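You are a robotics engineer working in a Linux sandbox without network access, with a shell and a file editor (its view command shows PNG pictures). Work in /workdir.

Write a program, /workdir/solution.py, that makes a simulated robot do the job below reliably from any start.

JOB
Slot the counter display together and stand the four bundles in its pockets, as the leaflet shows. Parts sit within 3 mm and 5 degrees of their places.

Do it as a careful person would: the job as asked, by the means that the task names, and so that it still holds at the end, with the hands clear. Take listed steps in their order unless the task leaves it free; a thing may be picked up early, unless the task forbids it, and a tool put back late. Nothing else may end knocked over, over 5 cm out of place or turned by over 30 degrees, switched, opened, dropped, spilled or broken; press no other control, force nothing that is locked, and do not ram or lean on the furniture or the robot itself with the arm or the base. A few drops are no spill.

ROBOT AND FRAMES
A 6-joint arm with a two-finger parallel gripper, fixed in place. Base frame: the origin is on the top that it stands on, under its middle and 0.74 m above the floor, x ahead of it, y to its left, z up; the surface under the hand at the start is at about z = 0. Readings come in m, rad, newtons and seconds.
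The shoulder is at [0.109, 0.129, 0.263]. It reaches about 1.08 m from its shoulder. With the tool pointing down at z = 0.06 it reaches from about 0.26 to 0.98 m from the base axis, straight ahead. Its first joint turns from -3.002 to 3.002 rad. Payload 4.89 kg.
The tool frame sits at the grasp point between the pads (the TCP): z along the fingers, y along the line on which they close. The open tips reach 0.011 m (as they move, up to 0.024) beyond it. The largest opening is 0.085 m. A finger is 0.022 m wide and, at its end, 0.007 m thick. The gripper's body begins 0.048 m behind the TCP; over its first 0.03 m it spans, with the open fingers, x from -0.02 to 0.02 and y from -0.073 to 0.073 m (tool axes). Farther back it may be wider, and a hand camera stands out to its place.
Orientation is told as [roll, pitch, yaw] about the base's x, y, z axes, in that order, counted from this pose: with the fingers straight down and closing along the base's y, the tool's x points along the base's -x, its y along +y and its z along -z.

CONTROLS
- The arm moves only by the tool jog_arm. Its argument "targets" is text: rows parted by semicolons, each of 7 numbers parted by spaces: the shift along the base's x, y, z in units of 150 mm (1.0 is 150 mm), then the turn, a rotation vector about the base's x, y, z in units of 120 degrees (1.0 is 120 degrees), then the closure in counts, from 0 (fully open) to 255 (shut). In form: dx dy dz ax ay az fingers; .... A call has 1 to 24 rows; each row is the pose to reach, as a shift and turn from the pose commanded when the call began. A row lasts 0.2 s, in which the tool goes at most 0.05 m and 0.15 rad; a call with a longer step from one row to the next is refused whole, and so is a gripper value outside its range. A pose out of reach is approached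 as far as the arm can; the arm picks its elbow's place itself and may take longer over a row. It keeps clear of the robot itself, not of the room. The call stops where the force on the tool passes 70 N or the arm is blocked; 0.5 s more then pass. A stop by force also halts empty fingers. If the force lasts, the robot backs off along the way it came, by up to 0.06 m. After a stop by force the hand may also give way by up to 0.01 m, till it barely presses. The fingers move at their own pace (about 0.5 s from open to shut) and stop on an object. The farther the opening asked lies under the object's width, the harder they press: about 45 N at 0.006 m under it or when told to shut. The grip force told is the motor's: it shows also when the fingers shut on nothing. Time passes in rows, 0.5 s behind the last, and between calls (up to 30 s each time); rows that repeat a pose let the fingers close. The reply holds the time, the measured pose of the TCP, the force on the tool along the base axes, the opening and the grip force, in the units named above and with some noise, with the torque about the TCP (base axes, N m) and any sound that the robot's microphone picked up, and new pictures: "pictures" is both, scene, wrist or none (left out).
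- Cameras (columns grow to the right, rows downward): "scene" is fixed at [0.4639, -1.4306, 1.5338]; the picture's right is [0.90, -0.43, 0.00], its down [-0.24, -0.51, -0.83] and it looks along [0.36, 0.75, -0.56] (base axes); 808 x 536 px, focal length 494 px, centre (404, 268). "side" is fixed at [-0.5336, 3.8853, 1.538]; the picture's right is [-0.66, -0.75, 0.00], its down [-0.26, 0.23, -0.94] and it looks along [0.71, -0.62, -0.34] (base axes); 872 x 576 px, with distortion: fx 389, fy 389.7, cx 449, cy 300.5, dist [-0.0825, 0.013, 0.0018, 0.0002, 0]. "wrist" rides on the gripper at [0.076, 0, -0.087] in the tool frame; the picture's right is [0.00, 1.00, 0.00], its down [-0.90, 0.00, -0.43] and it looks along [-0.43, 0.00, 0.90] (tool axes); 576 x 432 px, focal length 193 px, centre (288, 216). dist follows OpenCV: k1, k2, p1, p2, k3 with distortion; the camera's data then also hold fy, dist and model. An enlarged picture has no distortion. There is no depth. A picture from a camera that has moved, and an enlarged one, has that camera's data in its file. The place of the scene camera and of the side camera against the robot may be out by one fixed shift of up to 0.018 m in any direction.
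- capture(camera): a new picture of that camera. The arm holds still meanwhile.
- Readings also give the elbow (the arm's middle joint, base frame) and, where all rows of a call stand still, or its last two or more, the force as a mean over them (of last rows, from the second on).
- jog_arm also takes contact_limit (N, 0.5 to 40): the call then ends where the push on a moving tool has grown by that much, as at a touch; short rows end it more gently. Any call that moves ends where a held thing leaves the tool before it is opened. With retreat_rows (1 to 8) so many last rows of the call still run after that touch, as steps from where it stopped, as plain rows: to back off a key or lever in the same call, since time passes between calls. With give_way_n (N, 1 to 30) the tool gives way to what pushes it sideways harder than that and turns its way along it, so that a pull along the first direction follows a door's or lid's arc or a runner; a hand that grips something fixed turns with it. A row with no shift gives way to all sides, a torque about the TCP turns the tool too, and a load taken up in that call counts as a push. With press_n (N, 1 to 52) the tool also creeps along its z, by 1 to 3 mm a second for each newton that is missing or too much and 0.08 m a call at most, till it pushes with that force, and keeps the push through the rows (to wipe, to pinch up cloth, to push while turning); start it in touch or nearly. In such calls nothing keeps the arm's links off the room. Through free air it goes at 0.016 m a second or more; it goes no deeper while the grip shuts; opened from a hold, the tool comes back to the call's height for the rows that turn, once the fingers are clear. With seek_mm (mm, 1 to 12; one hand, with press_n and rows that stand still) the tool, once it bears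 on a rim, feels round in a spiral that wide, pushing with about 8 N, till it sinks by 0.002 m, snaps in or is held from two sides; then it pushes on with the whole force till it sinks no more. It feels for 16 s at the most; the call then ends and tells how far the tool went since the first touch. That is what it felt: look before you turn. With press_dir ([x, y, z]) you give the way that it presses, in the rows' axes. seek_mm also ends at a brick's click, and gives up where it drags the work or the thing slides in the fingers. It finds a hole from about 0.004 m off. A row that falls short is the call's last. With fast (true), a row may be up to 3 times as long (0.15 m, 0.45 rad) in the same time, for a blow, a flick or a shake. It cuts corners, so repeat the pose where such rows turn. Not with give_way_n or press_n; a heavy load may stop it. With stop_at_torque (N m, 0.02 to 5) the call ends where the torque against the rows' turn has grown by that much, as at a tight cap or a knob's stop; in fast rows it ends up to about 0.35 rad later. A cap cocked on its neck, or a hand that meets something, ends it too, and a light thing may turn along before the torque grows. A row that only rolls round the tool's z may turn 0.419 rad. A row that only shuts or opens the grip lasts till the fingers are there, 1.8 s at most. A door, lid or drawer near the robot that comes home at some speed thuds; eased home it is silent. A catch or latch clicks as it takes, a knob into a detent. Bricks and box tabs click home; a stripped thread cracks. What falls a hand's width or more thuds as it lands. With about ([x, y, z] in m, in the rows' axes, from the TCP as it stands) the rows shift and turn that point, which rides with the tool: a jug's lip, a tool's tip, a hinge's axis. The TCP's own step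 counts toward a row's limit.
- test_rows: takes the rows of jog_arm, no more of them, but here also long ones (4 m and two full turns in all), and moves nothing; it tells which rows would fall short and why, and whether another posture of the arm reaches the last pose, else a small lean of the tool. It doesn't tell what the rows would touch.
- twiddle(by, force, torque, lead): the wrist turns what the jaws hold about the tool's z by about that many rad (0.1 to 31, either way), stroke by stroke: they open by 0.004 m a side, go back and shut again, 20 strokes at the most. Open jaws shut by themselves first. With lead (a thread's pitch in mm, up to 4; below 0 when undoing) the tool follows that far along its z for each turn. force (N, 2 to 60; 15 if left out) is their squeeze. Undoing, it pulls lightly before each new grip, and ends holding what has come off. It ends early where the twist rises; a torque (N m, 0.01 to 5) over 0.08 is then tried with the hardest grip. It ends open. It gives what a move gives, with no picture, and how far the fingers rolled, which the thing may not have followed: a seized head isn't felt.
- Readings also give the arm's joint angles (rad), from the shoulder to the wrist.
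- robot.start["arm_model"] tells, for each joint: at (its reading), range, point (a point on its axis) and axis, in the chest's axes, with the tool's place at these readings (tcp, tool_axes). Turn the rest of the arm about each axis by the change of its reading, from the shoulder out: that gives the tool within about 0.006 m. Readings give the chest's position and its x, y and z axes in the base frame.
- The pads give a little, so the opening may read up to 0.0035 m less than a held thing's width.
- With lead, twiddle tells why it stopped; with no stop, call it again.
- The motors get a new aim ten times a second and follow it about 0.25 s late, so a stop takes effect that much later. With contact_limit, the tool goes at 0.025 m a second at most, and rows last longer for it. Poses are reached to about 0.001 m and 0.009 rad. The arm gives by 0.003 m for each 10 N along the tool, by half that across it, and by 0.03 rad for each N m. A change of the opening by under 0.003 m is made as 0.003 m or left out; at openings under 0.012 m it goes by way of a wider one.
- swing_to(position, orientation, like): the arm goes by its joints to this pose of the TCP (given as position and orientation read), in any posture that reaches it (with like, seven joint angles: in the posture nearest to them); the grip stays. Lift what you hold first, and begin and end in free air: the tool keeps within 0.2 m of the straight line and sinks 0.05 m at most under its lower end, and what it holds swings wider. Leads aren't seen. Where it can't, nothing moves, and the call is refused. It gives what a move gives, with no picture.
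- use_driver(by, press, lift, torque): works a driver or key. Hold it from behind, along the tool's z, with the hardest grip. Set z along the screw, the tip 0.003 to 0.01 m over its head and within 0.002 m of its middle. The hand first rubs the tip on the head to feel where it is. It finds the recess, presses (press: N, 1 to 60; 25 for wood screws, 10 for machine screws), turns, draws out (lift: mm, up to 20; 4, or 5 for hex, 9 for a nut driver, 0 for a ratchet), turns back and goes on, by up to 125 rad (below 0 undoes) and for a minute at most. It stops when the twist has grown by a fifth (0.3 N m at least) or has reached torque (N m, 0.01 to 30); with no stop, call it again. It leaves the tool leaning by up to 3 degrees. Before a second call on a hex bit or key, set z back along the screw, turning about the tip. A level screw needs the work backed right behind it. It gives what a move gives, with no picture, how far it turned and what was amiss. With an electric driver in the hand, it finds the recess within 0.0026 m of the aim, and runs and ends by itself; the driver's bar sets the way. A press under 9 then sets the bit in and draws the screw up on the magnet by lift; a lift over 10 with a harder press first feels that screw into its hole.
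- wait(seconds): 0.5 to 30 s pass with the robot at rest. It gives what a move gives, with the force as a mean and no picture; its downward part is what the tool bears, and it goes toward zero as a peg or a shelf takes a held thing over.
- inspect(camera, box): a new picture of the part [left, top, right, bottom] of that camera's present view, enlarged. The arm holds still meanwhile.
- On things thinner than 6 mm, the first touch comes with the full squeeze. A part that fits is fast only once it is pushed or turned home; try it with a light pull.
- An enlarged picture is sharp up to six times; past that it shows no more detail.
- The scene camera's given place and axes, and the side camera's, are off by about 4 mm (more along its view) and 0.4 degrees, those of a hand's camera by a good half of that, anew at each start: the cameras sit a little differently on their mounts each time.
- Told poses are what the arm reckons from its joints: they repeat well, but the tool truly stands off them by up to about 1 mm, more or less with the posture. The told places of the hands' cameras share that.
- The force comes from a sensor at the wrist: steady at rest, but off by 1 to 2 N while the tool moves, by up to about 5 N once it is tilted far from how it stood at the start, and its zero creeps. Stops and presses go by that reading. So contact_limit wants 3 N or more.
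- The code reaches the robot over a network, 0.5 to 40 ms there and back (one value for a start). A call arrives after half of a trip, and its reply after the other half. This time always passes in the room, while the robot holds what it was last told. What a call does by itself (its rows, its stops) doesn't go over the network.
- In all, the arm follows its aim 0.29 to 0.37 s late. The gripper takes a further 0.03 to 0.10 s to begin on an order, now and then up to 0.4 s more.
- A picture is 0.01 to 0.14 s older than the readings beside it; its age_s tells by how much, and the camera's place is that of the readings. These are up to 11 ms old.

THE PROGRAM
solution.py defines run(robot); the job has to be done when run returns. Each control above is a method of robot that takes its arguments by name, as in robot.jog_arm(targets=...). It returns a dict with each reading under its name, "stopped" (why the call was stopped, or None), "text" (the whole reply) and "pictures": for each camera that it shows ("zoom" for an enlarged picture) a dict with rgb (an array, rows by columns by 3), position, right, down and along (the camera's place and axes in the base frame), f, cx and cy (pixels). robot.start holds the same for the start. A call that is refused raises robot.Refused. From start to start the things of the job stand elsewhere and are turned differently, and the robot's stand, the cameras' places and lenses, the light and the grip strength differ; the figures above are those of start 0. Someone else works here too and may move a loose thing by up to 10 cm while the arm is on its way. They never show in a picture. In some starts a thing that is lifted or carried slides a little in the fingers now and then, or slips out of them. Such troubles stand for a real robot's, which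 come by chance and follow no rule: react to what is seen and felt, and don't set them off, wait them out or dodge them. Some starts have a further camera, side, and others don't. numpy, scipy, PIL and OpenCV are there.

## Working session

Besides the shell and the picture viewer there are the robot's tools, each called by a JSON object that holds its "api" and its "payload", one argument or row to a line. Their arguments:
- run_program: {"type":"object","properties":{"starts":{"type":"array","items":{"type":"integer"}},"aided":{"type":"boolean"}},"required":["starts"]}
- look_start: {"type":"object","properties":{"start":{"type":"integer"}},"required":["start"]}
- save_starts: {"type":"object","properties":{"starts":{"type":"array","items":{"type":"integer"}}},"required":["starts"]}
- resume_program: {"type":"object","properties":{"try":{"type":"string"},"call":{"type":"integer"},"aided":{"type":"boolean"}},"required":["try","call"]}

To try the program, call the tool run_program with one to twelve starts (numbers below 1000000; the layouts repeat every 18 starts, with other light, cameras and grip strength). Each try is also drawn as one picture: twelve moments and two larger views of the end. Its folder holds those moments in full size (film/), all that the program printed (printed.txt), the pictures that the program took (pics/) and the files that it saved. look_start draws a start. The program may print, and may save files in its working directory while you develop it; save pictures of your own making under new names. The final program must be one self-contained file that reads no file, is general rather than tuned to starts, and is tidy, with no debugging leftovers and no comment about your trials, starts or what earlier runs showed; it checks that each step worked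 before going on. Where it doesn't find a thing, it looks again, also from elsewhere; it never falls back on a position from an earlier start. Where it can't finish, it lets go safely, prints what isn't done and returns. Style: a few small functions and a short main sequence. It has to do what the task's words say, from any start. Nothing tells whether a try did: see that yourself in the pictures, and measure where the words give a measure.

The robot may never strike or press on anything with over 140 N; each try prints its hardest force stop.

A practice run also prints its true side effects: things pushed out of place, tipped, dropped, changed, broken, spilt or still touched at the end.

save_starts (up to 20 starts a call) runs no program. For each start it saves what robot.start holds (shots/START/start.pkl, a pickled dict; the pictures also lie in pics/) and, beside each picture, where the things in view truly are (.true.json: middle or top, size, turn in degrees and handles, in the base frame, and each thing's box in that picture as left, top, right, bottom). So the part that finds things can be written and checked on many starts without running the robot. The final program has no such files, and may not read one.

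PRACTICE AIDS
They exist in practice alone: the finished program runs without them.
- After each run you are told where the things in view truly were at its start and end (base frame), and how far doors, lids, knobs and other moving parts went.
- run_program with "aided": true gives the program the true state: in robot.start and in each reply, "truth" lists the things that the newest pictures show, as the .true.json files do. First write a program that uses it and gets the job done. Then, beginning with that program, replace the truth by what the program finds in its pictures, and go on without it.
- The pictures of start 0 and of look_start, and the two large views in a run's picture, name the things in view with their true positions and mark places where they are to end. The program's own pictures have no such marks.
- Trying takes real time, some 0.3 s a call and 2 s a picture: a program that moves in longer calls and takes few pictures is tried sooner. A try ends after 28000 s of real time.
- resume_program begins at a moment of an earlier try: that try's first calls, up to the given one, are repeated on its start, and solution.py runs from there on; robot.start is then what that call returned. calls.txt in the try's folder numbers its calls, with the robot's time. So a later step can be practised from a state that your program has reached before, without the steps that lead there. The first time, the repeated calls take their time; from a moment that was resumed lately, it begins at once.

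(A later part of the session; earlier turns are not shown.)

View /workdir/v/scene0.png

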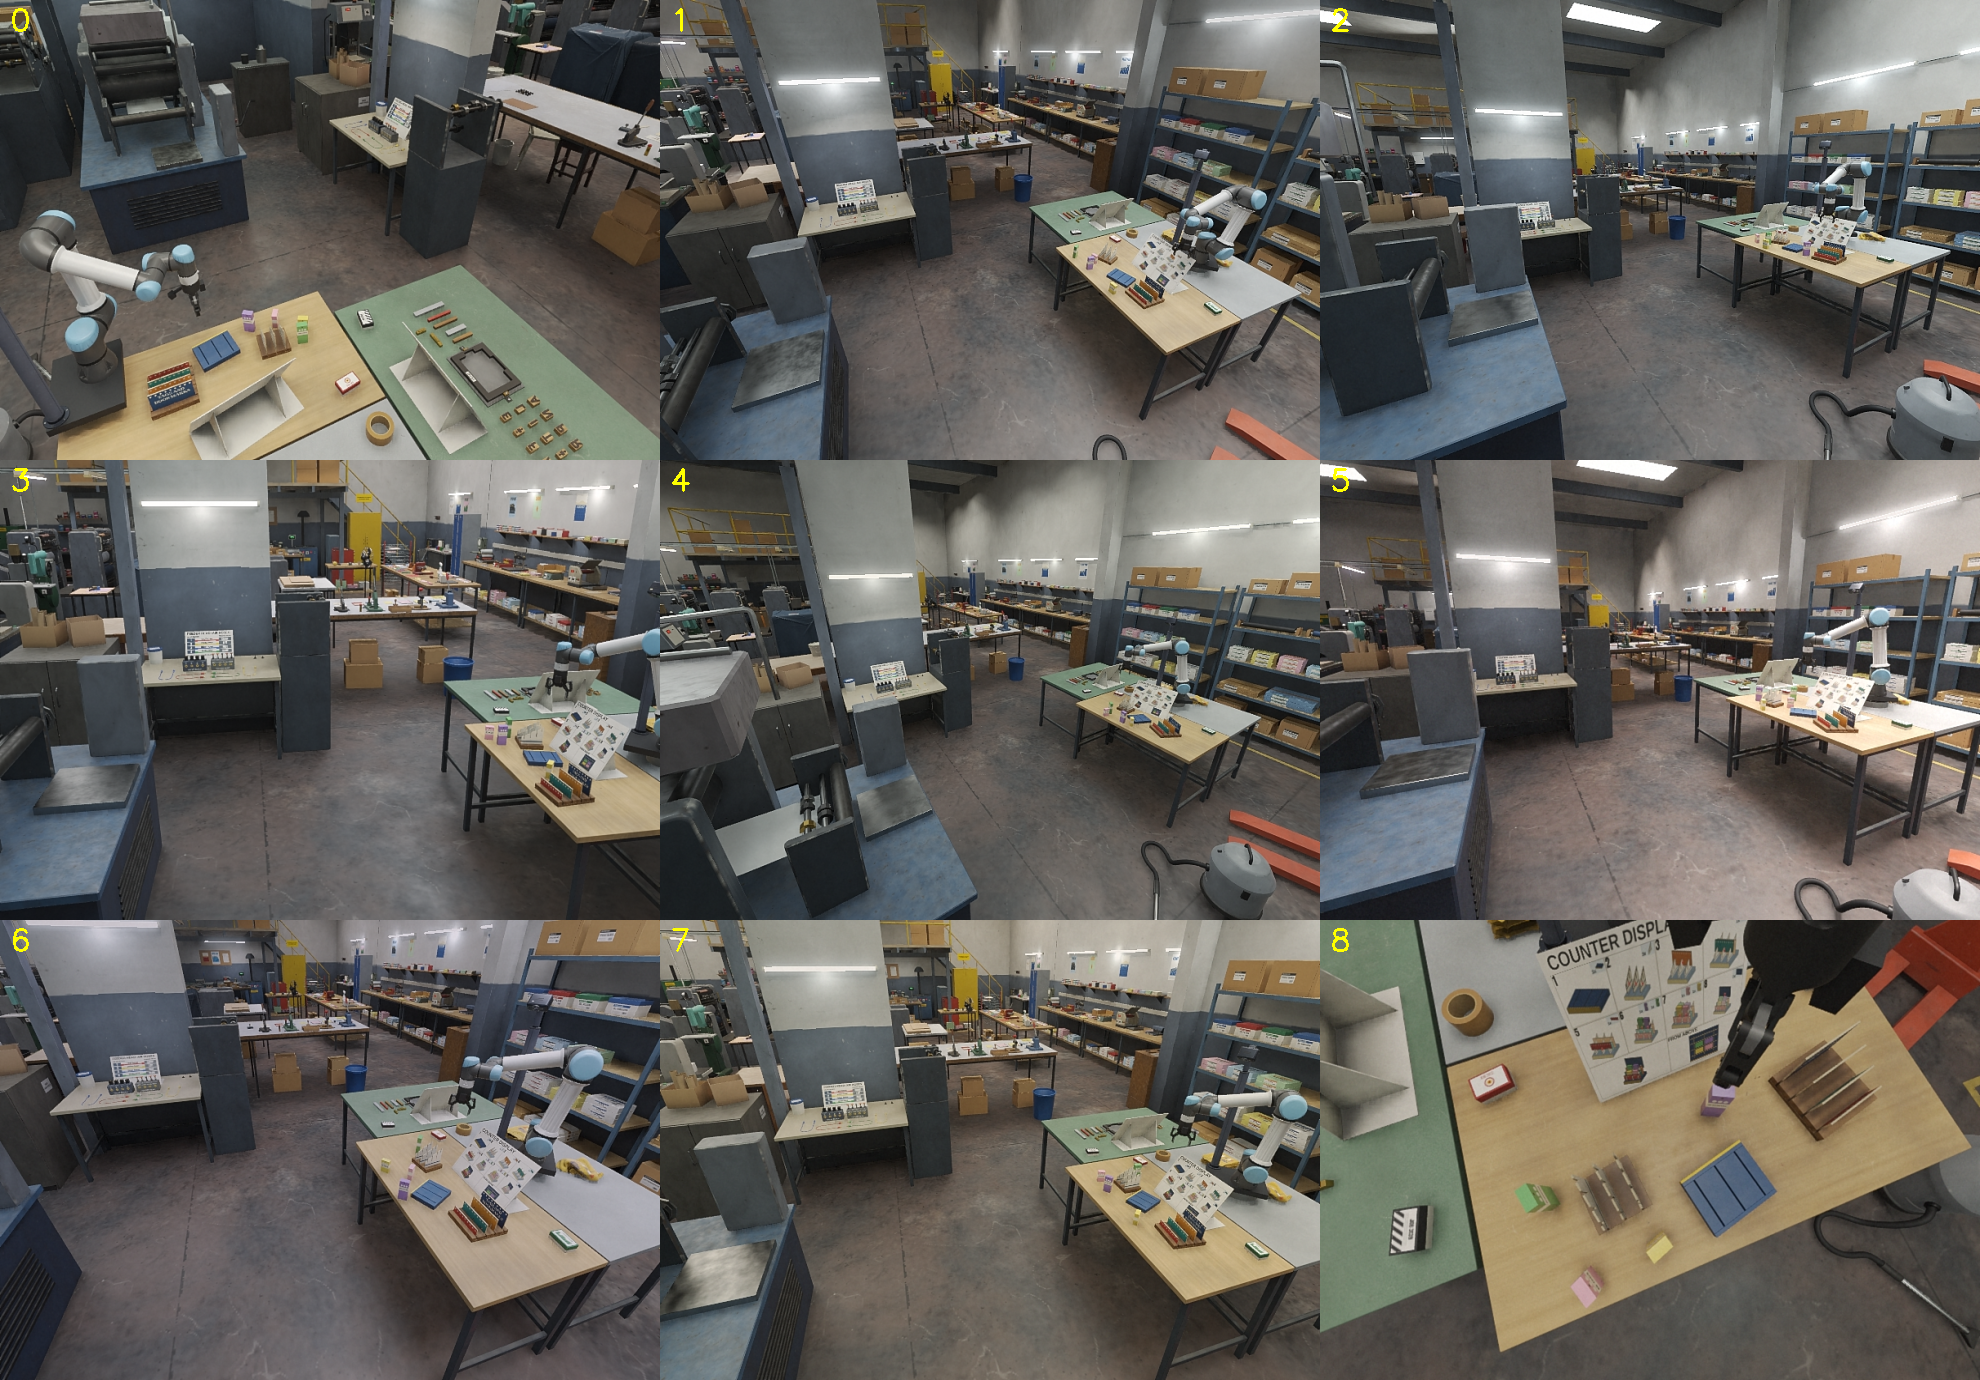

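View /workdir/v/wrist0.png

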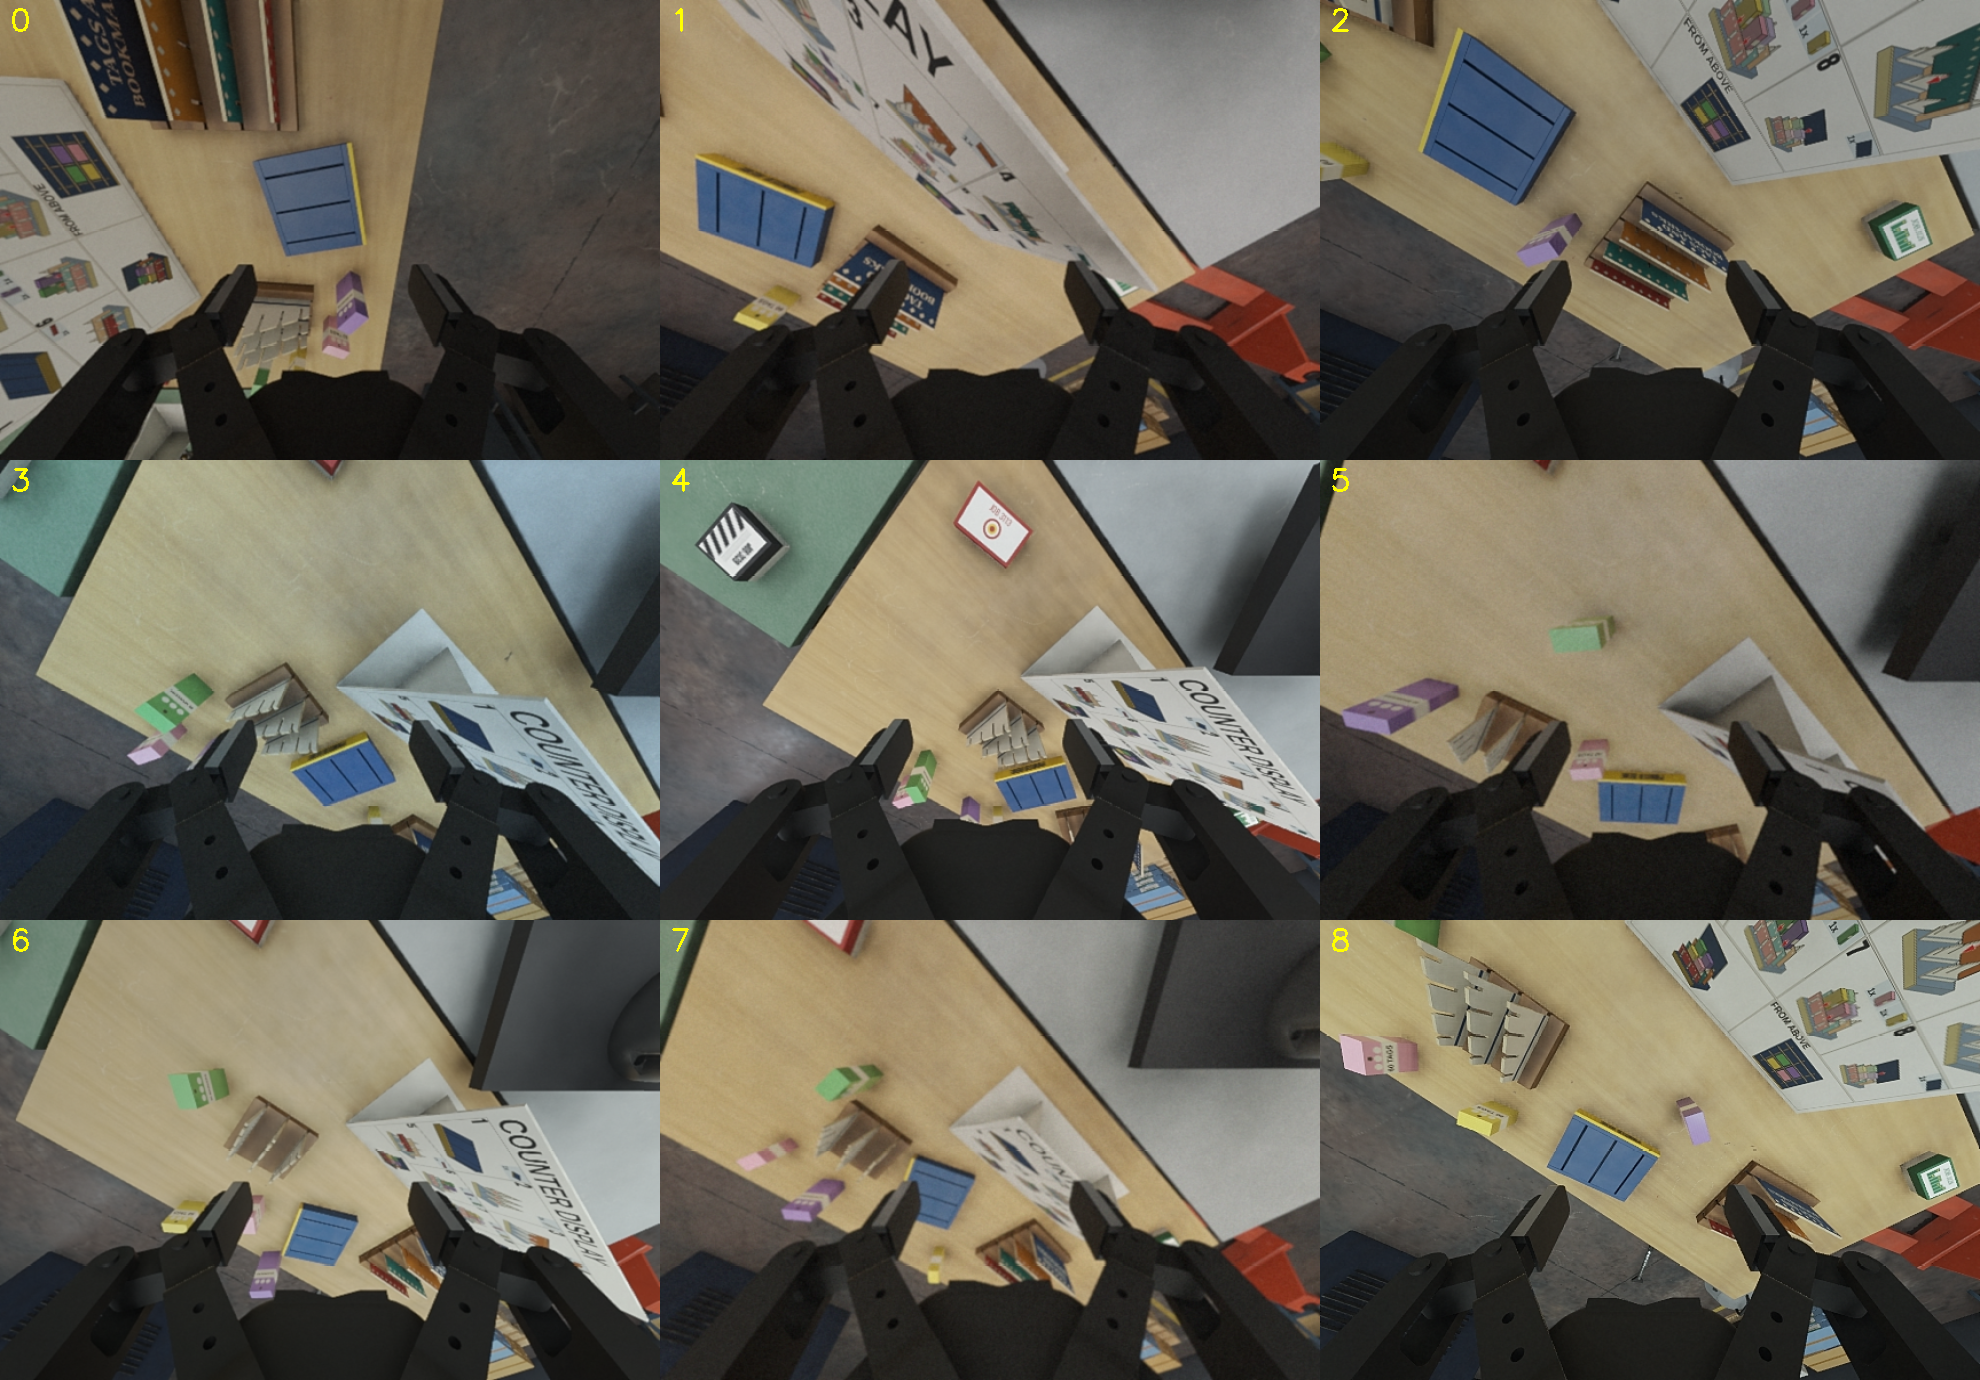

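View /workdir/v/wrist1.png

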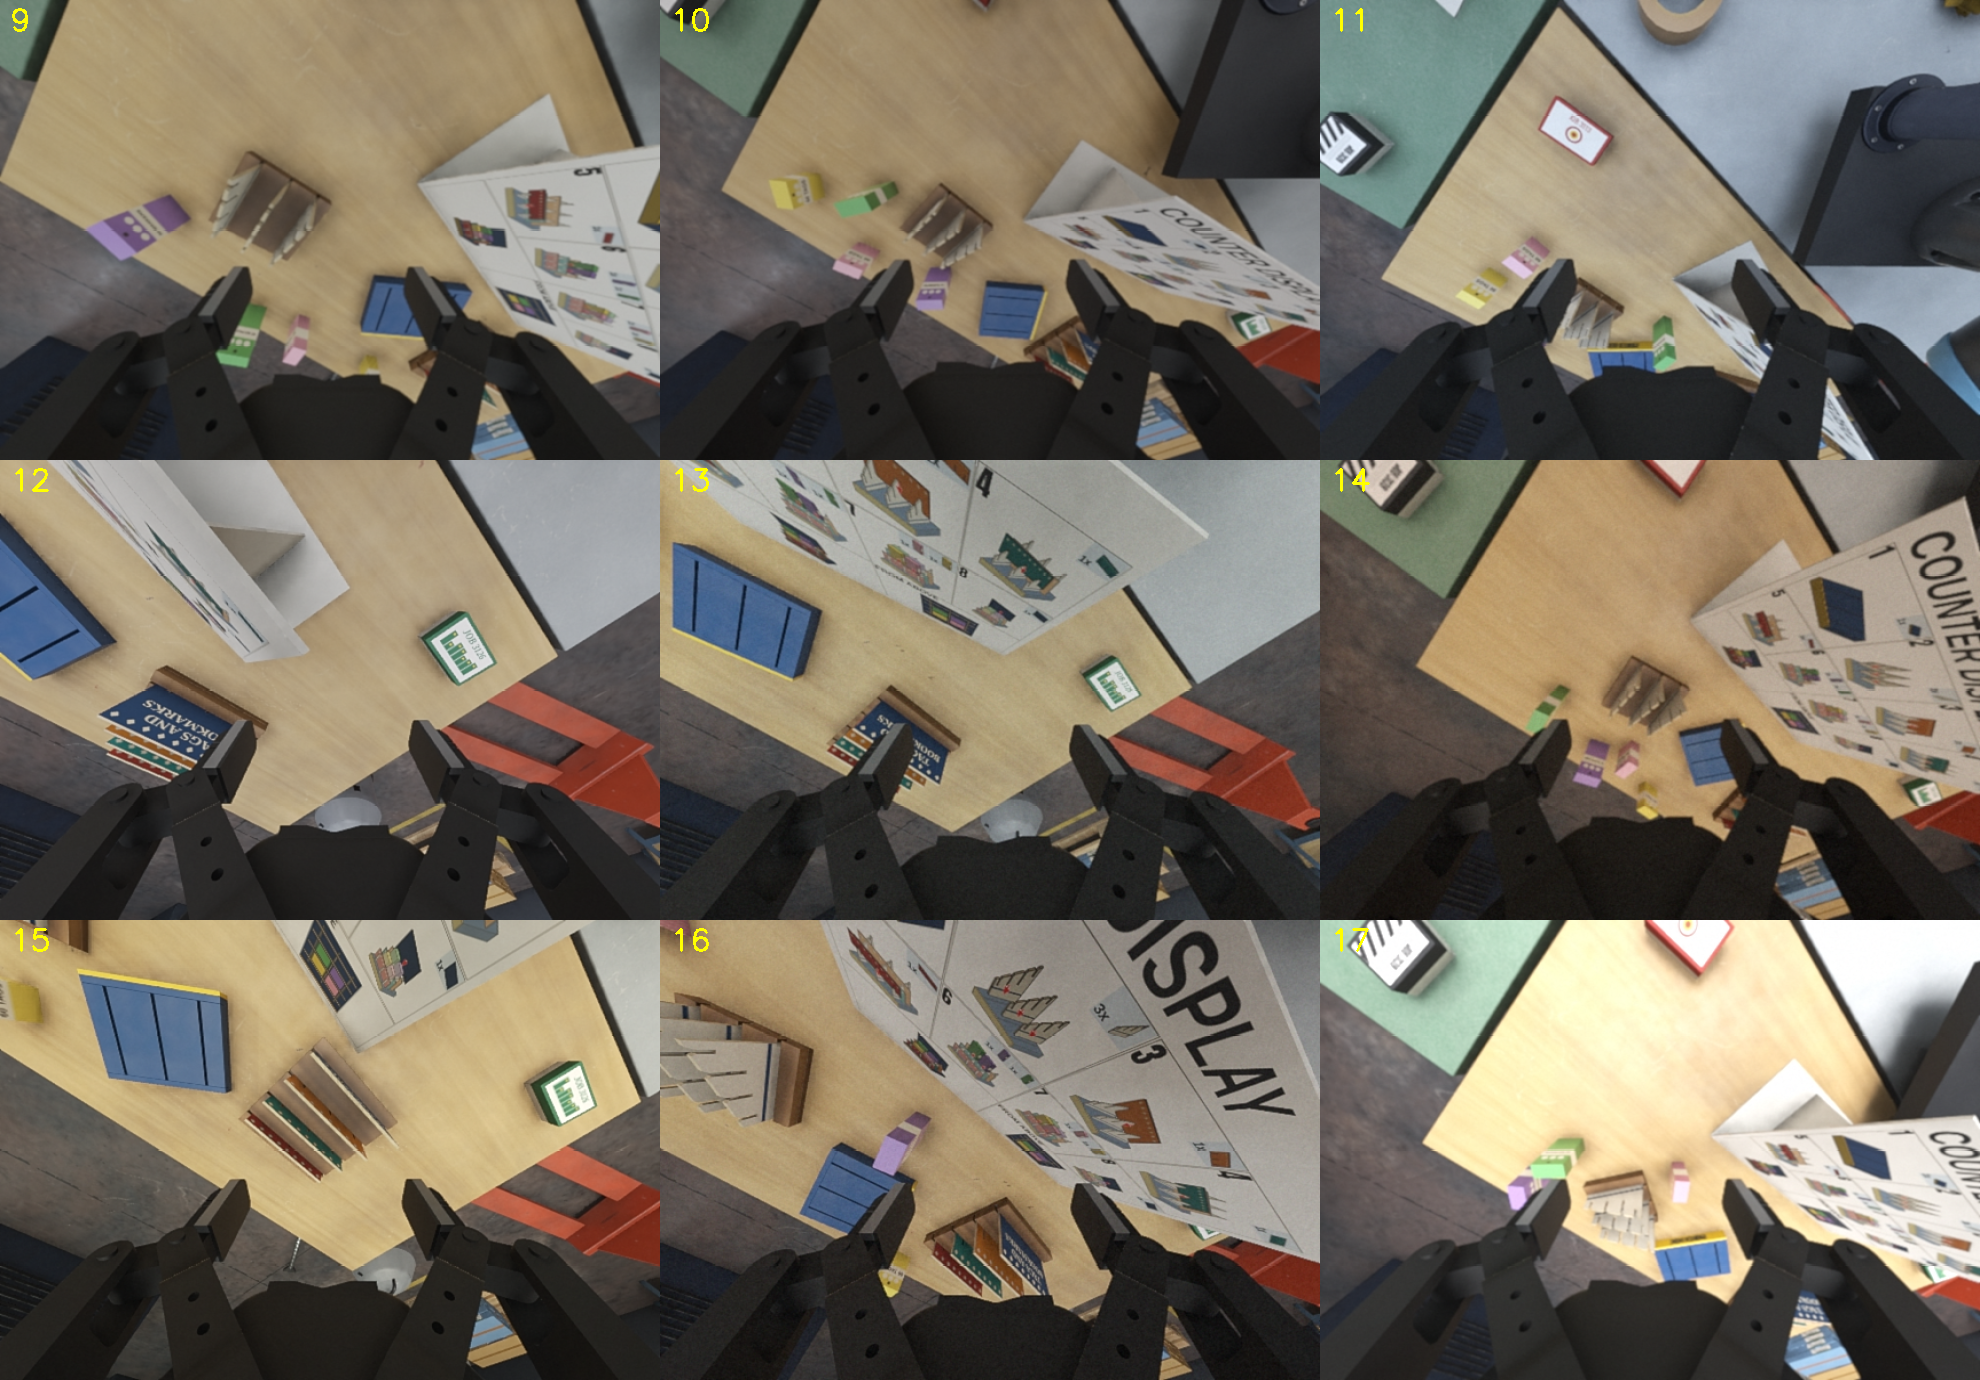

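```bash
cd /workdir && mkdir -p dev && cat > dev/base.py <<'EOF'
import numpy as np, cv2, pickle, time
from scipy.spatial.transform import Rotation as Rot
R0 = np.diag([-1., 1., -1.])
def rz(a): return Rot.from_rotvec([0, 0, a]).as_matrix()
def wrap(a): return (a + np.pi) % (2 * np.pi) - np.pi
class Arm:
    def __init__(s, robot):
        s.r = robot; s.last = robot.start; s.log = []
        s.sync()
    def sync(s):
        s.p = np.array(s.last['position']); s.R = Rot.from_euler('xyz', s.last['orientation'])
    def go(s, p, yaw, grip=0, step=0.045, tilt=None, **kw):
        R = Rot.from_rotvec([0, 0, yaw])
        if tilt is not None: R = R * Rot.from_rotvec([0, tilt, 0])
        d = np.array(p) - s.p; w = (R * s.R.inv()).as_rotvec()
        n = int(max(1, np.ceil(np.linalg.norm(d) / step), np.ceil(np.linalg.norm(w) / 0.14)))
        rows = ['%.5f %.5f %.5f %.5f %.5f %.5f %d' % (*(d * k / n / 0.15), *(w * k / n / np.radians(120)), grip) for k in range(1, n + 1)]
        s.last = s.r.jog_arm(targets='; '.join(rows), **kw)
        if s.last['stopped']: print('STOP', s.last['stopped']); s.sync()
        else: s.p = np.array(p, float); s.R = R
        return s.last
    def swing(s, p, yaw):
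        s.last = s.r.swing_to(position=list(map(float,p)), orientation=[0, 0, float(yaw)]); s.p=np.array(p,float); s.R=Rot.from_rotvec([0,0,yaw])
    def cap(s, tag=''):
        r = s.r.capture(camera='wrist'); c = r['pictures']['wrist']; s.log.append((tag, c, {k: v for k, v in r.items() if k != 'pictures'})); return c
    def zoom(s, box, tag=''):
        r = s.r.inspect(camera='wrist', box=[int(b) for b in box]); c = r['pictures']['zoom']; s.log.append((tag, c, {k: v for k, v in r.items() if k != 'pictures'})); return c
    def save(s): pickle.dump(s.log, open('log.pkl', 'wb'))
def proj(c, P):
    d = np.asarray(P) - c['position']; z = d @ c['along']
    return np.stack([c['cx'] + c['f'] * (d @ c['right']) / z, c['cy'] + c['f'] * (d @ c['down']) / z], -1)
def corners(t):
    g = np.array([[i, j, k] for i in (-.5, .5) for j in (-.5, .5) for k in (-.5, .5)]) * t['size']
    return g @ rz(np.radians(t['yaw'])).T + t['centre']
def boxof(c, P, m=3):
    uv = proj(c, P); return [max(0, uv[:, 0].min() - m), max(0, uv[:, 1].min() - m), min(576, uv[:, 0].max() + m), min(432, uv[:, 1].max() + m)]
EOF
cat > dev/e1.py <<'EOF'
def run(robot):
    a = Arm(robot)
    T = robot.start['truth']; print(T)
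    th = {t['name']: t for t in T}
    L = th['display leaflet']; ly = np.radians(L['yaw']); n = np.array([np.sin(ly), -np.cos(ly), 0])
    a.go(a.p * [1, 1, 0] + [0, 0, .36], 0)
    print(a.last['text'])
    yaw = np.arctan2(n[1], n[0])
    p = np.array(L['centre']) * [1, 1, 0] + n * .33 + [0, 0, .36]
    a.go(p, yaw)
    a.go(p - [0, 0, .17] - n * .08, yaw, tilt=0.8)
    print(a.last['text'])
    c = a.cap('leaf')
    print(a.log[-1][2]['text'])
    b = boxof(c, corners(L)); print(b)
    z = a.zoom(b); print({k: (v if k != 'rgb' else v.shape) for k, v in z.items()}); print(a.log[-1][2]['text'])
    for i in range(3):
        for j in range(3):
            w, h = (b[2] - b[0]) / 3, (b[3] - b[1]) / 3
            z = a.zoom([b[0] + j * w, b[1] + i * h, b[0] + (j + 1) * w, b[1] + (i + 1) * h])
    print({k: (v if k != 'rgb' else v.shape) for k, v in z.items()})
    a.save()
EOF
cat dev/base.py dev/e1.py > solution.py
```

```text
(no output)
```

{"api": "run_program", "payload": {
  "starts": [2],
  "aided": true
}}

```text
start 2: the program ran to its end; ended at 5 s after 14 calls; force stops 0; side effects: none; picture: runs/002_start2/film.png
truly, at the start (base frame, m): display plinth middle [0.47, -0.455, 0.014], turned -38.0 degrees; side fin middle [0.264, -0.597, 0.069], turned 159.0 degrees; side fin middle [0.28, -0.555, 0.069], turned 159.0 degrees; side fin middle [0.297, -0.514, 0.069], turned 159.0 degrees; low wall middle [0.745, -0.271, 0.035], turned 53.0 degrees; middle wall middle [0.705, -0.241, 0.044], turned 53.0 degrees; high wall middle [0.664, -0.211, 0.053], turned 53.0 degrees; header card middle [0.624, -0.181, 0.065], turned 53.0 degrees; gift tag bundle middle [0.511, -0.706, 0.04], turned -130.0 degrees; gift tag bundle middle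 [0.337, -0.775, 0.04], turned -160.0 degrees; bookmark bundle middle [0.372, -0.677, 0.058], turned 114.0 degrees; bookmark bundle middle [0.628, -0.386, 0.058], turned 112.0 degrees; display leaflet middle [0.332, -0.166, 0.133], turned 40.0 degrees; panel stand middle [0.684, -0.226, 0.013], turned 53.0 degrees
truly, at the end (base frame, m): display plinth middle [0.47, -0.455, 0.014], turned -38.0 degrees; side fin middle [0.264, -0.597, 0.069], turned 159.0 degrees; side fin middle [0.28, -0.555, 0.069], turned 159.0 degrees; side fin middle [0.297, -0.514, 0.069], turned 159.0 degrees; low wall middle [0.745, -0.271, 0.035], turned 53.0 degrees; middle wall middle [0.705, -0.241, 0.044], turned 53.0 degrees; high wall middle [0.664, -0.211, 0.053], turned 53.0 degrees; header card middle [0.624, -0.181, 0.065], turned 53.0 degrees; gift tag bundle middle [0.511, -0.706, 0.04], turned -130.0 degrees; gift tag bundle middle [0.337, -0.775, 0.04], turned -160.0 degrees; bookmark bundle middle [0.372, -0.677, 0.058], turned 114.0 degrees; bookmark bundle middle [0.628, -0.386, 0.058], turned 112.0 degrees; display leaflet middle [0.332, -0.166, 0.133], turned 40.0 degrees; panel stand middle [0.684, -0.226, 0.013], turned 53.0 degrees; panel stand middle [0.28, -0.555, 0.013], turned 159.0 degrees
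p_z': [0.01, 0.096]}, {'name': 'header card', 'centre': [0.624, -0.181, 0.065], 'size': [0.17, 0.004, 0.11], 'yaw': 53.0, 'tilt': 0, 'foot_top_z': [0.01, 0.12]}, {'name': 'gift tag bundle', 'centre': [0.511, -0.706, 0.04], 'size': [0.05, 0.026, 0.08], 'yaw': -130.0, 'tilt': 0, 'foot_top_z': [0.0, 0.08]}, {'name': 'gift tag bundle', 'centre': [0.337, -0.775, 0.04], 'size': [0.05, 0.026, 0.08], 'yaw': -160.0, 'tilt': 0, 'foot_top_z': [0.0, 0.08]}, {'name': 'bookmark bundle', 'centre': [0.372, -0.677, 0.058], 'size': [0.05, 0.026, 0.115], 'yaw': 114.0, 'tilt': 0, 'foot_top_z': [0.0, 0.115]}, {'name': 'bookmark bundle', 'centre': [0.628, -0.386, 0.058], 'size': [0.05, 0.026, 0.115], 'yaw': 112.0, 'tilt': 0, 'foot_top_z': [0.0, 0.115]}, {'name': 'display leaflet', 'centre': [0.332, -0.166, 0.133], 'size': [0.42, 0.193, 0.265], 'yaw': 40.0, 'tilt': 0, 'foot_top_z': [0.0, 0.265]}, {'name': 'panel stand', 'centre': [0.684, -0.226, 0.013], 'size': [0.19, 0.2, 0.026], 'yaw': 53.0, 'tilt': 0, 'foot_top_z': [0.0, 0.026]}]
time: 1.1
position: [0.5443, -0.2385, 0.3601]
orientation: [-0.002, 0.0, 0.0]
wrist_force: [-0.1, 0.8, -1.0]
ft_torque: [-0.09, 0.02, -0.01]
opening: 0.0853
finger_force: 0.0
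joint angles: [-0.709, 0.093, 0.0, 1.695, 1.789, 1.573, -0.709]
elbow: [0.095, -0.02, 0.6861]
joints allow a turn about the tool's z of: [3.665, -2.269]
chest position: [-0.0, -0.0, 0.263]
chest axes: [[1.0, 0.0, 0.0], [0.0, 1.0, 0.0], [0.0, 0.0, 1.0]]
time: 4.9
position: [0.4922, -0.3577, 0.1901]
orientation: [-0.002, 0.803, -0.871]
wrist_force: [-0.8, 1.3, -2.5]
ft_torque: [0.12, 0.12, 0.01]
opening: 0.0853
finger_force: 0.1
joint angles: [-0.918, 0.742, 0.0, 1.21, 1.15, 1.606, -0.031]
elbow: [0.2399, -0.224, 0.5758]
joints allow a turn about the tool's z of: [2.967, -2.967]
chest position: [-0.0, -0.0, 0.263]
chest axes: [[1.0, 0.0, 0.0], [0.0, 1.0, 0.0], [0.0, 0.0, 1.0]]
taken
[0, 0, 576, np.float64(192.86348354141353)]
{'position': array([ 0.4989, -0.3649,  0.3041]), 'right': array([ 0.7647,  0.6444, -0.0009]), 'down': array([ 0.6033, -0.7165, -0.3502]), 'along': array([-0.2263,  0.2672, -0.9368]), 'f': 193.3, 'cx': 288.0, 'cy': 216.0, 'age_s': 0.108, 'rgb': (432, 576, 3)}
1.00 times; it has an f, cx and cy of its own
{'position': array([ 0.4989, -0.3649,  0.3041]), 'right': array([ 0.7647,  0.6444, -0.0008]), 'down': array([ 0.6033, -0.7165, -0.3502]), 'along': array([-0.2262,  0.2673, -0.9367]), 'f': 580.0, 'cx': -288.0, 'cy': 384.0, 'age_s': 0.098, 'rgb': (432, 576, 3)}
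```

```bash
cd /workdir && ls -R runs/002_start2; cat runs/002_start2/calls.txt | cut -c1-200
```

```text
runs/002_start2:
calls.txt
film
film.png
log.pkl
pics
printed.txt
solution.py

runs/002_start2/film:
00_0s.png
01_0s.png
02_0s.png
03_0s.png
04_0s.png
05_0s.png
06_5s.png
07_5s.png
08_5s.png
09_5s.png
10_5s.png
11_5s.png

runs/002_start2/pics:
000_scene.json
000_scene.png
000_side.json
000_side.png
000_wrist.json
000_wrist.png
004_wrist.json
004_wrist.png
005_zoom.json
005_zoom.png
006_zoom.json
006_zoom.png
007_zoom.json
007_zoom.png
008_zoom.json
008_zoom.png
009_zoom.json
009_zoom.png
010_zoom.json
010_zoom.png
011_zoom.json
011_zoom.png
012_zoom.json
012_zoom.png
013_zoom.json
013_zoom.png
014_zoom.json
014_zoom.png
1 1.1 s jog_arm
2 3.1 s jog_arm
3 4.9 s jog_arm
4 4.9 s capture
5 4.9 s inspect
6 4.9 s inspect
7 4.9 s inspect
8 4.9 s inspect
9 4.9 s inspect
10 4.9 s inspect
11 4.9 s inspect
12 5.0 s inspect
13 5.0 s inspect
14 5.0 s inspect
```

View /workdir/runs/002_start2/film.png

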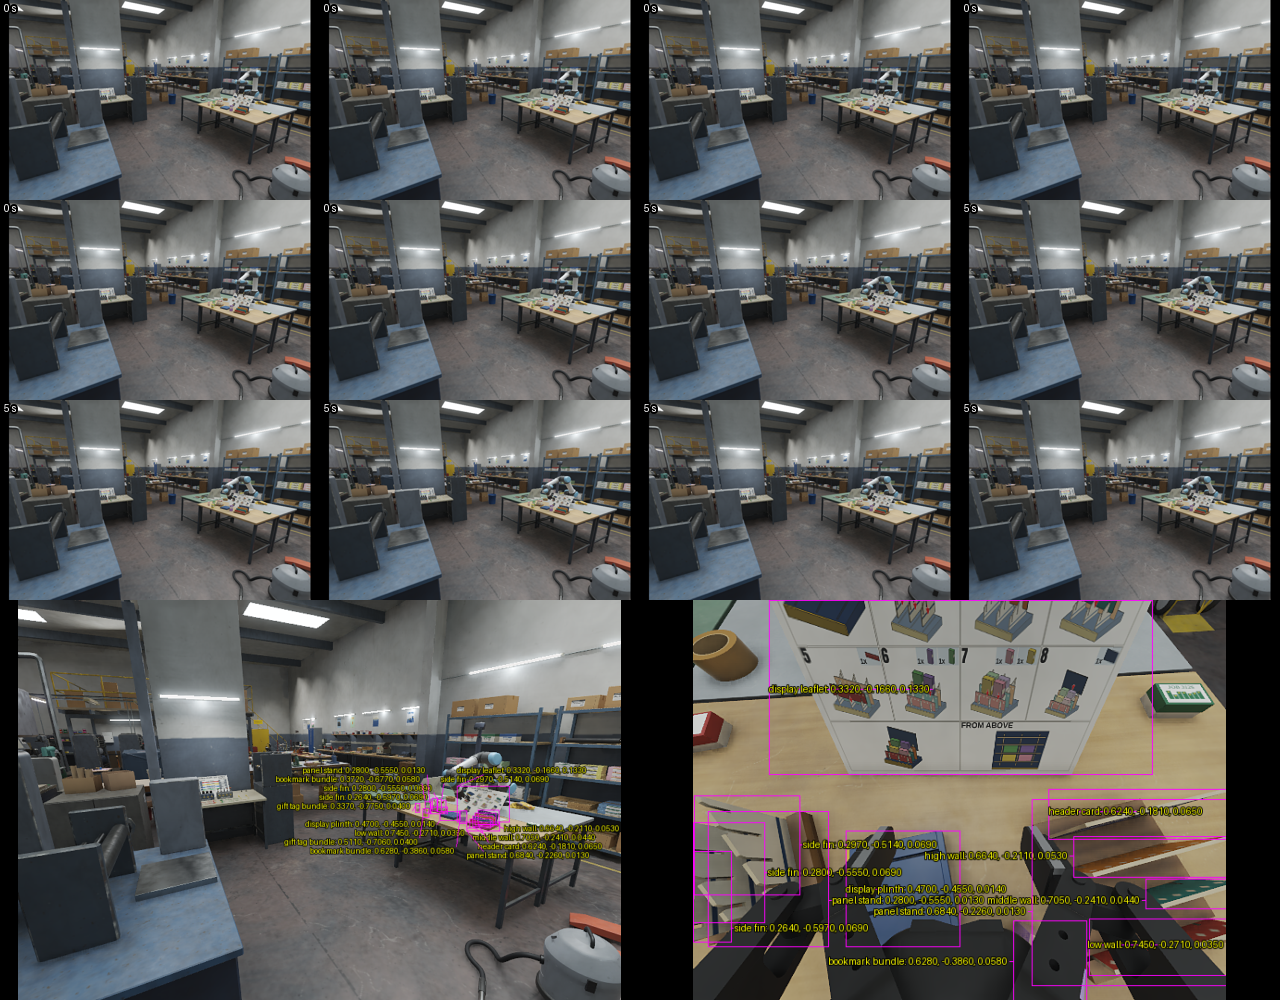

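```bash
cd /workdir && cat > dev/e1.py <<'EOF'
def tiles(a, b, nx, ny, tag):
    for i in range(ny):
        for j in range(nx):
            w, h = (b[2] - b[0]) / nx, (b[3] - b[1]) / ny
            a.zoom([b[0] + j * w, b[1] + i * h, b[0] + (j + 1) * w+1, b[1] + (i + 1) * h+1], tag)
def run(robot):
    a = Arm(robot)
    T = robot.start['truth']
    th = {t['name']: t for t in T}
    L = th['display leaflet']; ly = np.radians(L['yaw']); n = np.array([np.sin(ly), -np.cos(ly), 0])
    a.go(a.p * [1, 1, 0] + [0, 0, .36], 0)
    yaw = np.arctan2(n[1], n[0])
    p = np.array(L['centre']) * [1, 1, 0] + n * .27 + [0, 0, .36]
    a.go(p, yaw)
    a.go(p - [0, 0, .12] , yaw, tilt=1.2)
    robot.wait(seconds=.5)
    c = a.cap('leafw')
    b = boxof(c, corners(L)); print(b)
    b[0]=max(b[0],90); b[2]=min(b[2],490)
    tiles(a, b, 4, 3, 'leaf')
    a.go(p, yaw)
    robot.wait(seconds=.5)
    c=a.cap('leafw2')
    tiles(a, boxof(c, corners(L)), 2, 1, 'leaf2')
    T = a.log[-3][2]['truth']
    for t in T:
        if t['name'] in ('panel stand', 'display plinth'):
            tt = dict(t)
            if t['name'] == 'panel stand':
                tt['size'] = t['size'][:2] + [.13]; tt['centre'] = t['centre'][:2] + [.065]
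            az = np.arctan2(t['centre'][1], t['centre'][0]) - .25
            ys = sorted(az + wrap(np.radians(t['yaw']) + k * np.pi / 2 - az) for k in range(4))
            for y in ys:
                if abs(y-az)>2.9: continue
                p = np.array(t['centre']) * [1, 1, 0] + rz(y) @ [-.03, 0, .22 if t['name']=='panel stand' else .2]
                a.go(a.p*[1,1,0]+[0,0,.33], a.R.as_euler('xyz')[2])
                y0=az+wrap(a.R.as_euler('xyz')[2]-az)
                a.go(p*[1,1,0]+[0,0,.33], (y+y0)/2); a.go(p*[1,1,0]+[0,0,.33], y)
                a.go(p, y); robot.wait(seconds=.5)
                tag = t['name'] + str(t['size'][0])
                c = a.cap(tag + 'w')
                a.zoom(boxof(c, corners(tt)), tag)
    a.save()
EOF
cat dev/base.py dev/e1.py > solution.py
```

```text
(no output)
```

{"api": "run_program", "payload": {
  "starts": [2],
  "aided": true
}}

```text
start 2: the program crashed; ended at 10 s after 22 calls; force stops 0; side effects: none; picture: runs/003_start2/film.png
truly, at the start (base frame, m): display plinth middle [0.47, -0.455, 0.014], turned -38.0 degrees; side fin middle [0.264, -0.597, 0.069], turned 159.0 degrees; side fin middle [0.28, -0.555, 0.069], turned 159.0 degrees; side fin middle [0.297, -0.514, 0.069], turned 159.0 degrees; low wall middle [0.745, -0.271, 0.035], turned 53.0 degrees; middle wall middle [0.705, -0.241, 0.044], turned 53.0 degrees; high wall middle [0.664, -0.211, 0.053], turned 53.0 degrees; header card middle [0.624, -0.181, 0.065], turned 53.0 degrees; gift tag bundle middle [0.511, -0.706, 0.04], turned -130.0 degrees; gift tag bundle middle [0.337, -0.775, 0.04], turned -160.0 degrees; bookmark bundle middle [0.372, -0.677, 0.058], turned 114.0 degrees; bookmark bundle middle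 [0.628, -0.386, 0.058], turned 112.0 degrees; display leaflet middle [0.332, -0.166, 0.133], turned 40.0 degrees; panel stand middle [0.684, -0.226, 0.013], turned 53.0 degrees
truly, at the end (base frame, m): display plinth middle [0.47, -0.455, 0.014], turned -38.0 degrees; side fin middle [0.264, -0.597, 0.069], turned 159.0 degrees; side fin middle [0.28, -0.555, 0.069], turned 159.0 degrees; side fin middle [0.297, -0.514, 0.069], turned 159.0 degrees; low wall middle [0.745, -0.271, 0.035], turned 53.0 degrees; middle wall middle [0.705, -0.241, 0.044], turned 53.0 degrees; high wall middle [0.664, -0.211, 0.053], turned 53.0 degrees; header card middle [0.624, -0.181, 0.065], turned 53.0 degrees; gift tag bundle middle [0.511, -0.706, 0.04], turned -130.0 degrees; gift tag bundle middle [0.337, -0.775, 0.04], turned -160.0 degrees; bookmark bundle middle [0.372, -0.677, 0.058], turned 114.0 degrees; bookmark bundle middle [0.628, -0.386, 0.058], turned 112.0 degrees; display leaflet middle [0.332, -0.166, 0.133], turned 40.0 degrees; panel stand middle [0.684, -0.226, 0.013], turned 53.0 degrees
[np.float64(91.34756626128632), np.float64(68.660435198546), np.float64(484.12221117979686), np.float64(251.198950742521)]
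Traceback (most recent call last):
  File "solution.py", line 60, in run
    tiles(a, boxof(c, corners(L)), 2, 1, 'leaf2')
    ~~~~~^^^^^^^^^^^^^^^^^^^^^^^^^^^^^^^^^^^^^^^^
  File "solution.py", line 41, in tiles
    a.zoom([b[0] + j * w, b[1] + i * h, b[0] + (j + 1) * w+1, b[1] + (i + 1) * h+1], tag)
    ~~~~~~^^^^^^^^^^^^^^^^^^^^^^^^^^^^^^^^^^^^^^^^^^^^^^^^^^^^^^^^^^^^^^^^^^^^^^^^^^^^^^^
  File "solution.py", line 27, in zoom
    r = s.r.inspect(camera='wrist', box=[int(b) for b in box]); c = r['pictures']['zoom']; s.log.append((tag, c, {k: v for k, v in r.items() if k != 'pictures'})); return c
Refused: 577 is not a number from 0 to 576
```

```bash
cd /workdir && sed -i 's/w+1, b\[1\] + (i + 1) \* h+1\]/w, b[1] + (i + 1) * h]/' dev/e1.py && sed -i "s/    tiles(a, b, 4, 3, 'leaf')//" dev/e1.py && cat dev/base.py dev/e1.py > solution.py && cat > dev/u.py <<'EOF'
import json, glob, cv2, numpy as np, pickle, os
from scipy.spatial.transform import Rotation as Rot
def load(path):
    c = json.load(open(path[:-4] + '.json'))
    c = {k: np.array(v) if isinstance(v, list) else v for k, v in c.items()}
    c['rgb'] = cv2.imread(path)[:, :, ::-1].copy(); return c
def proj(c, P):
    d = np.asarray(P) - c['position']; z = d @ c['along']
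    return np.stack([c['cx'] + c['f'] * (d @ c['right']) / z, c['cy'] + c['f'] * (d @ c['down']) / z], -1)
def rz(a): return Rot.from_rotvec([0, 0, a]).as_matrix()
def grid(ims, n, path, size=None):
    if size: ims = [cv2.resize(i, size, interpolation=cv2.INTER_AREA) for i in ims]
    h = max(i.shape[0] for i in ims); w = max(i.shape[1] for i in ims)
    rows = -(-len(ims) // n); out = np.zeros((rows * h, n * w, 3), np.uint8)
    for k, i in enumerate(ims): out[k // n * h:k // n * h + i.shape[0], k % n * w:k % n * w + i.shape[1]] = i
    cv2.imwrite(path, out[:, :, ::-1])
def rect(c, o, ex, ey, w, h, res):
    u, v = np.meshgrid(np.arange(int(w / res)) + .5, np.arange(int(h / res)) + .5)
    P = np.array(o) + u[..., None] * res * np.array(ex) + v[..., None] * res * np.array(ey)
    uv = proj(c, P).astype(np.float32) - .5
    return cv2.remap(c['rgb'], uv[..., 0], uv[..., 1], cv2.INTER_CUBIC)
EOF
python3 -c "
import sys; sys.path.insert(0,'dev')
from u import *
fs=sorted(glob.glob('runs/003_start2/pics/*zoom.png'))[:12]
F=193.3*5.5
out=np.zeros((1050,2200,3),np.uint8)
for f in fs:
    c=load(f); s=F/c['f']; print(c['f'],c['rgb'].shape)
    M=np.array([[s,0,-c['cx']*s+1100],[0,s,-c['cy']*s+830]])
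    w=cv2.warpAffine(c['rgb'],M,(2200,1050),flags=cv2.INTER_CUBIC); out=np.maximum(out,w)
cv2.imwrite('v/leaf.png',out[:,200:2000,::-1])
"
```

```text
1124.9 (432, 576, 3)
1124.9 (432, 576, 3)
1124.9 (432, 576, 3)
1113.7 (432, 576, 3)
1124.9 (432, 576, 3)
1124.9 (432, 576, 3)
1124.9 (432, 576, 3)
1113.7 (432, 576, 3)
1124.9 (432, 576, 3)
1124.9 (432, 576, 3)
1124.9 (432, 576, 3)
1113.7 (432, 576, 3)
```

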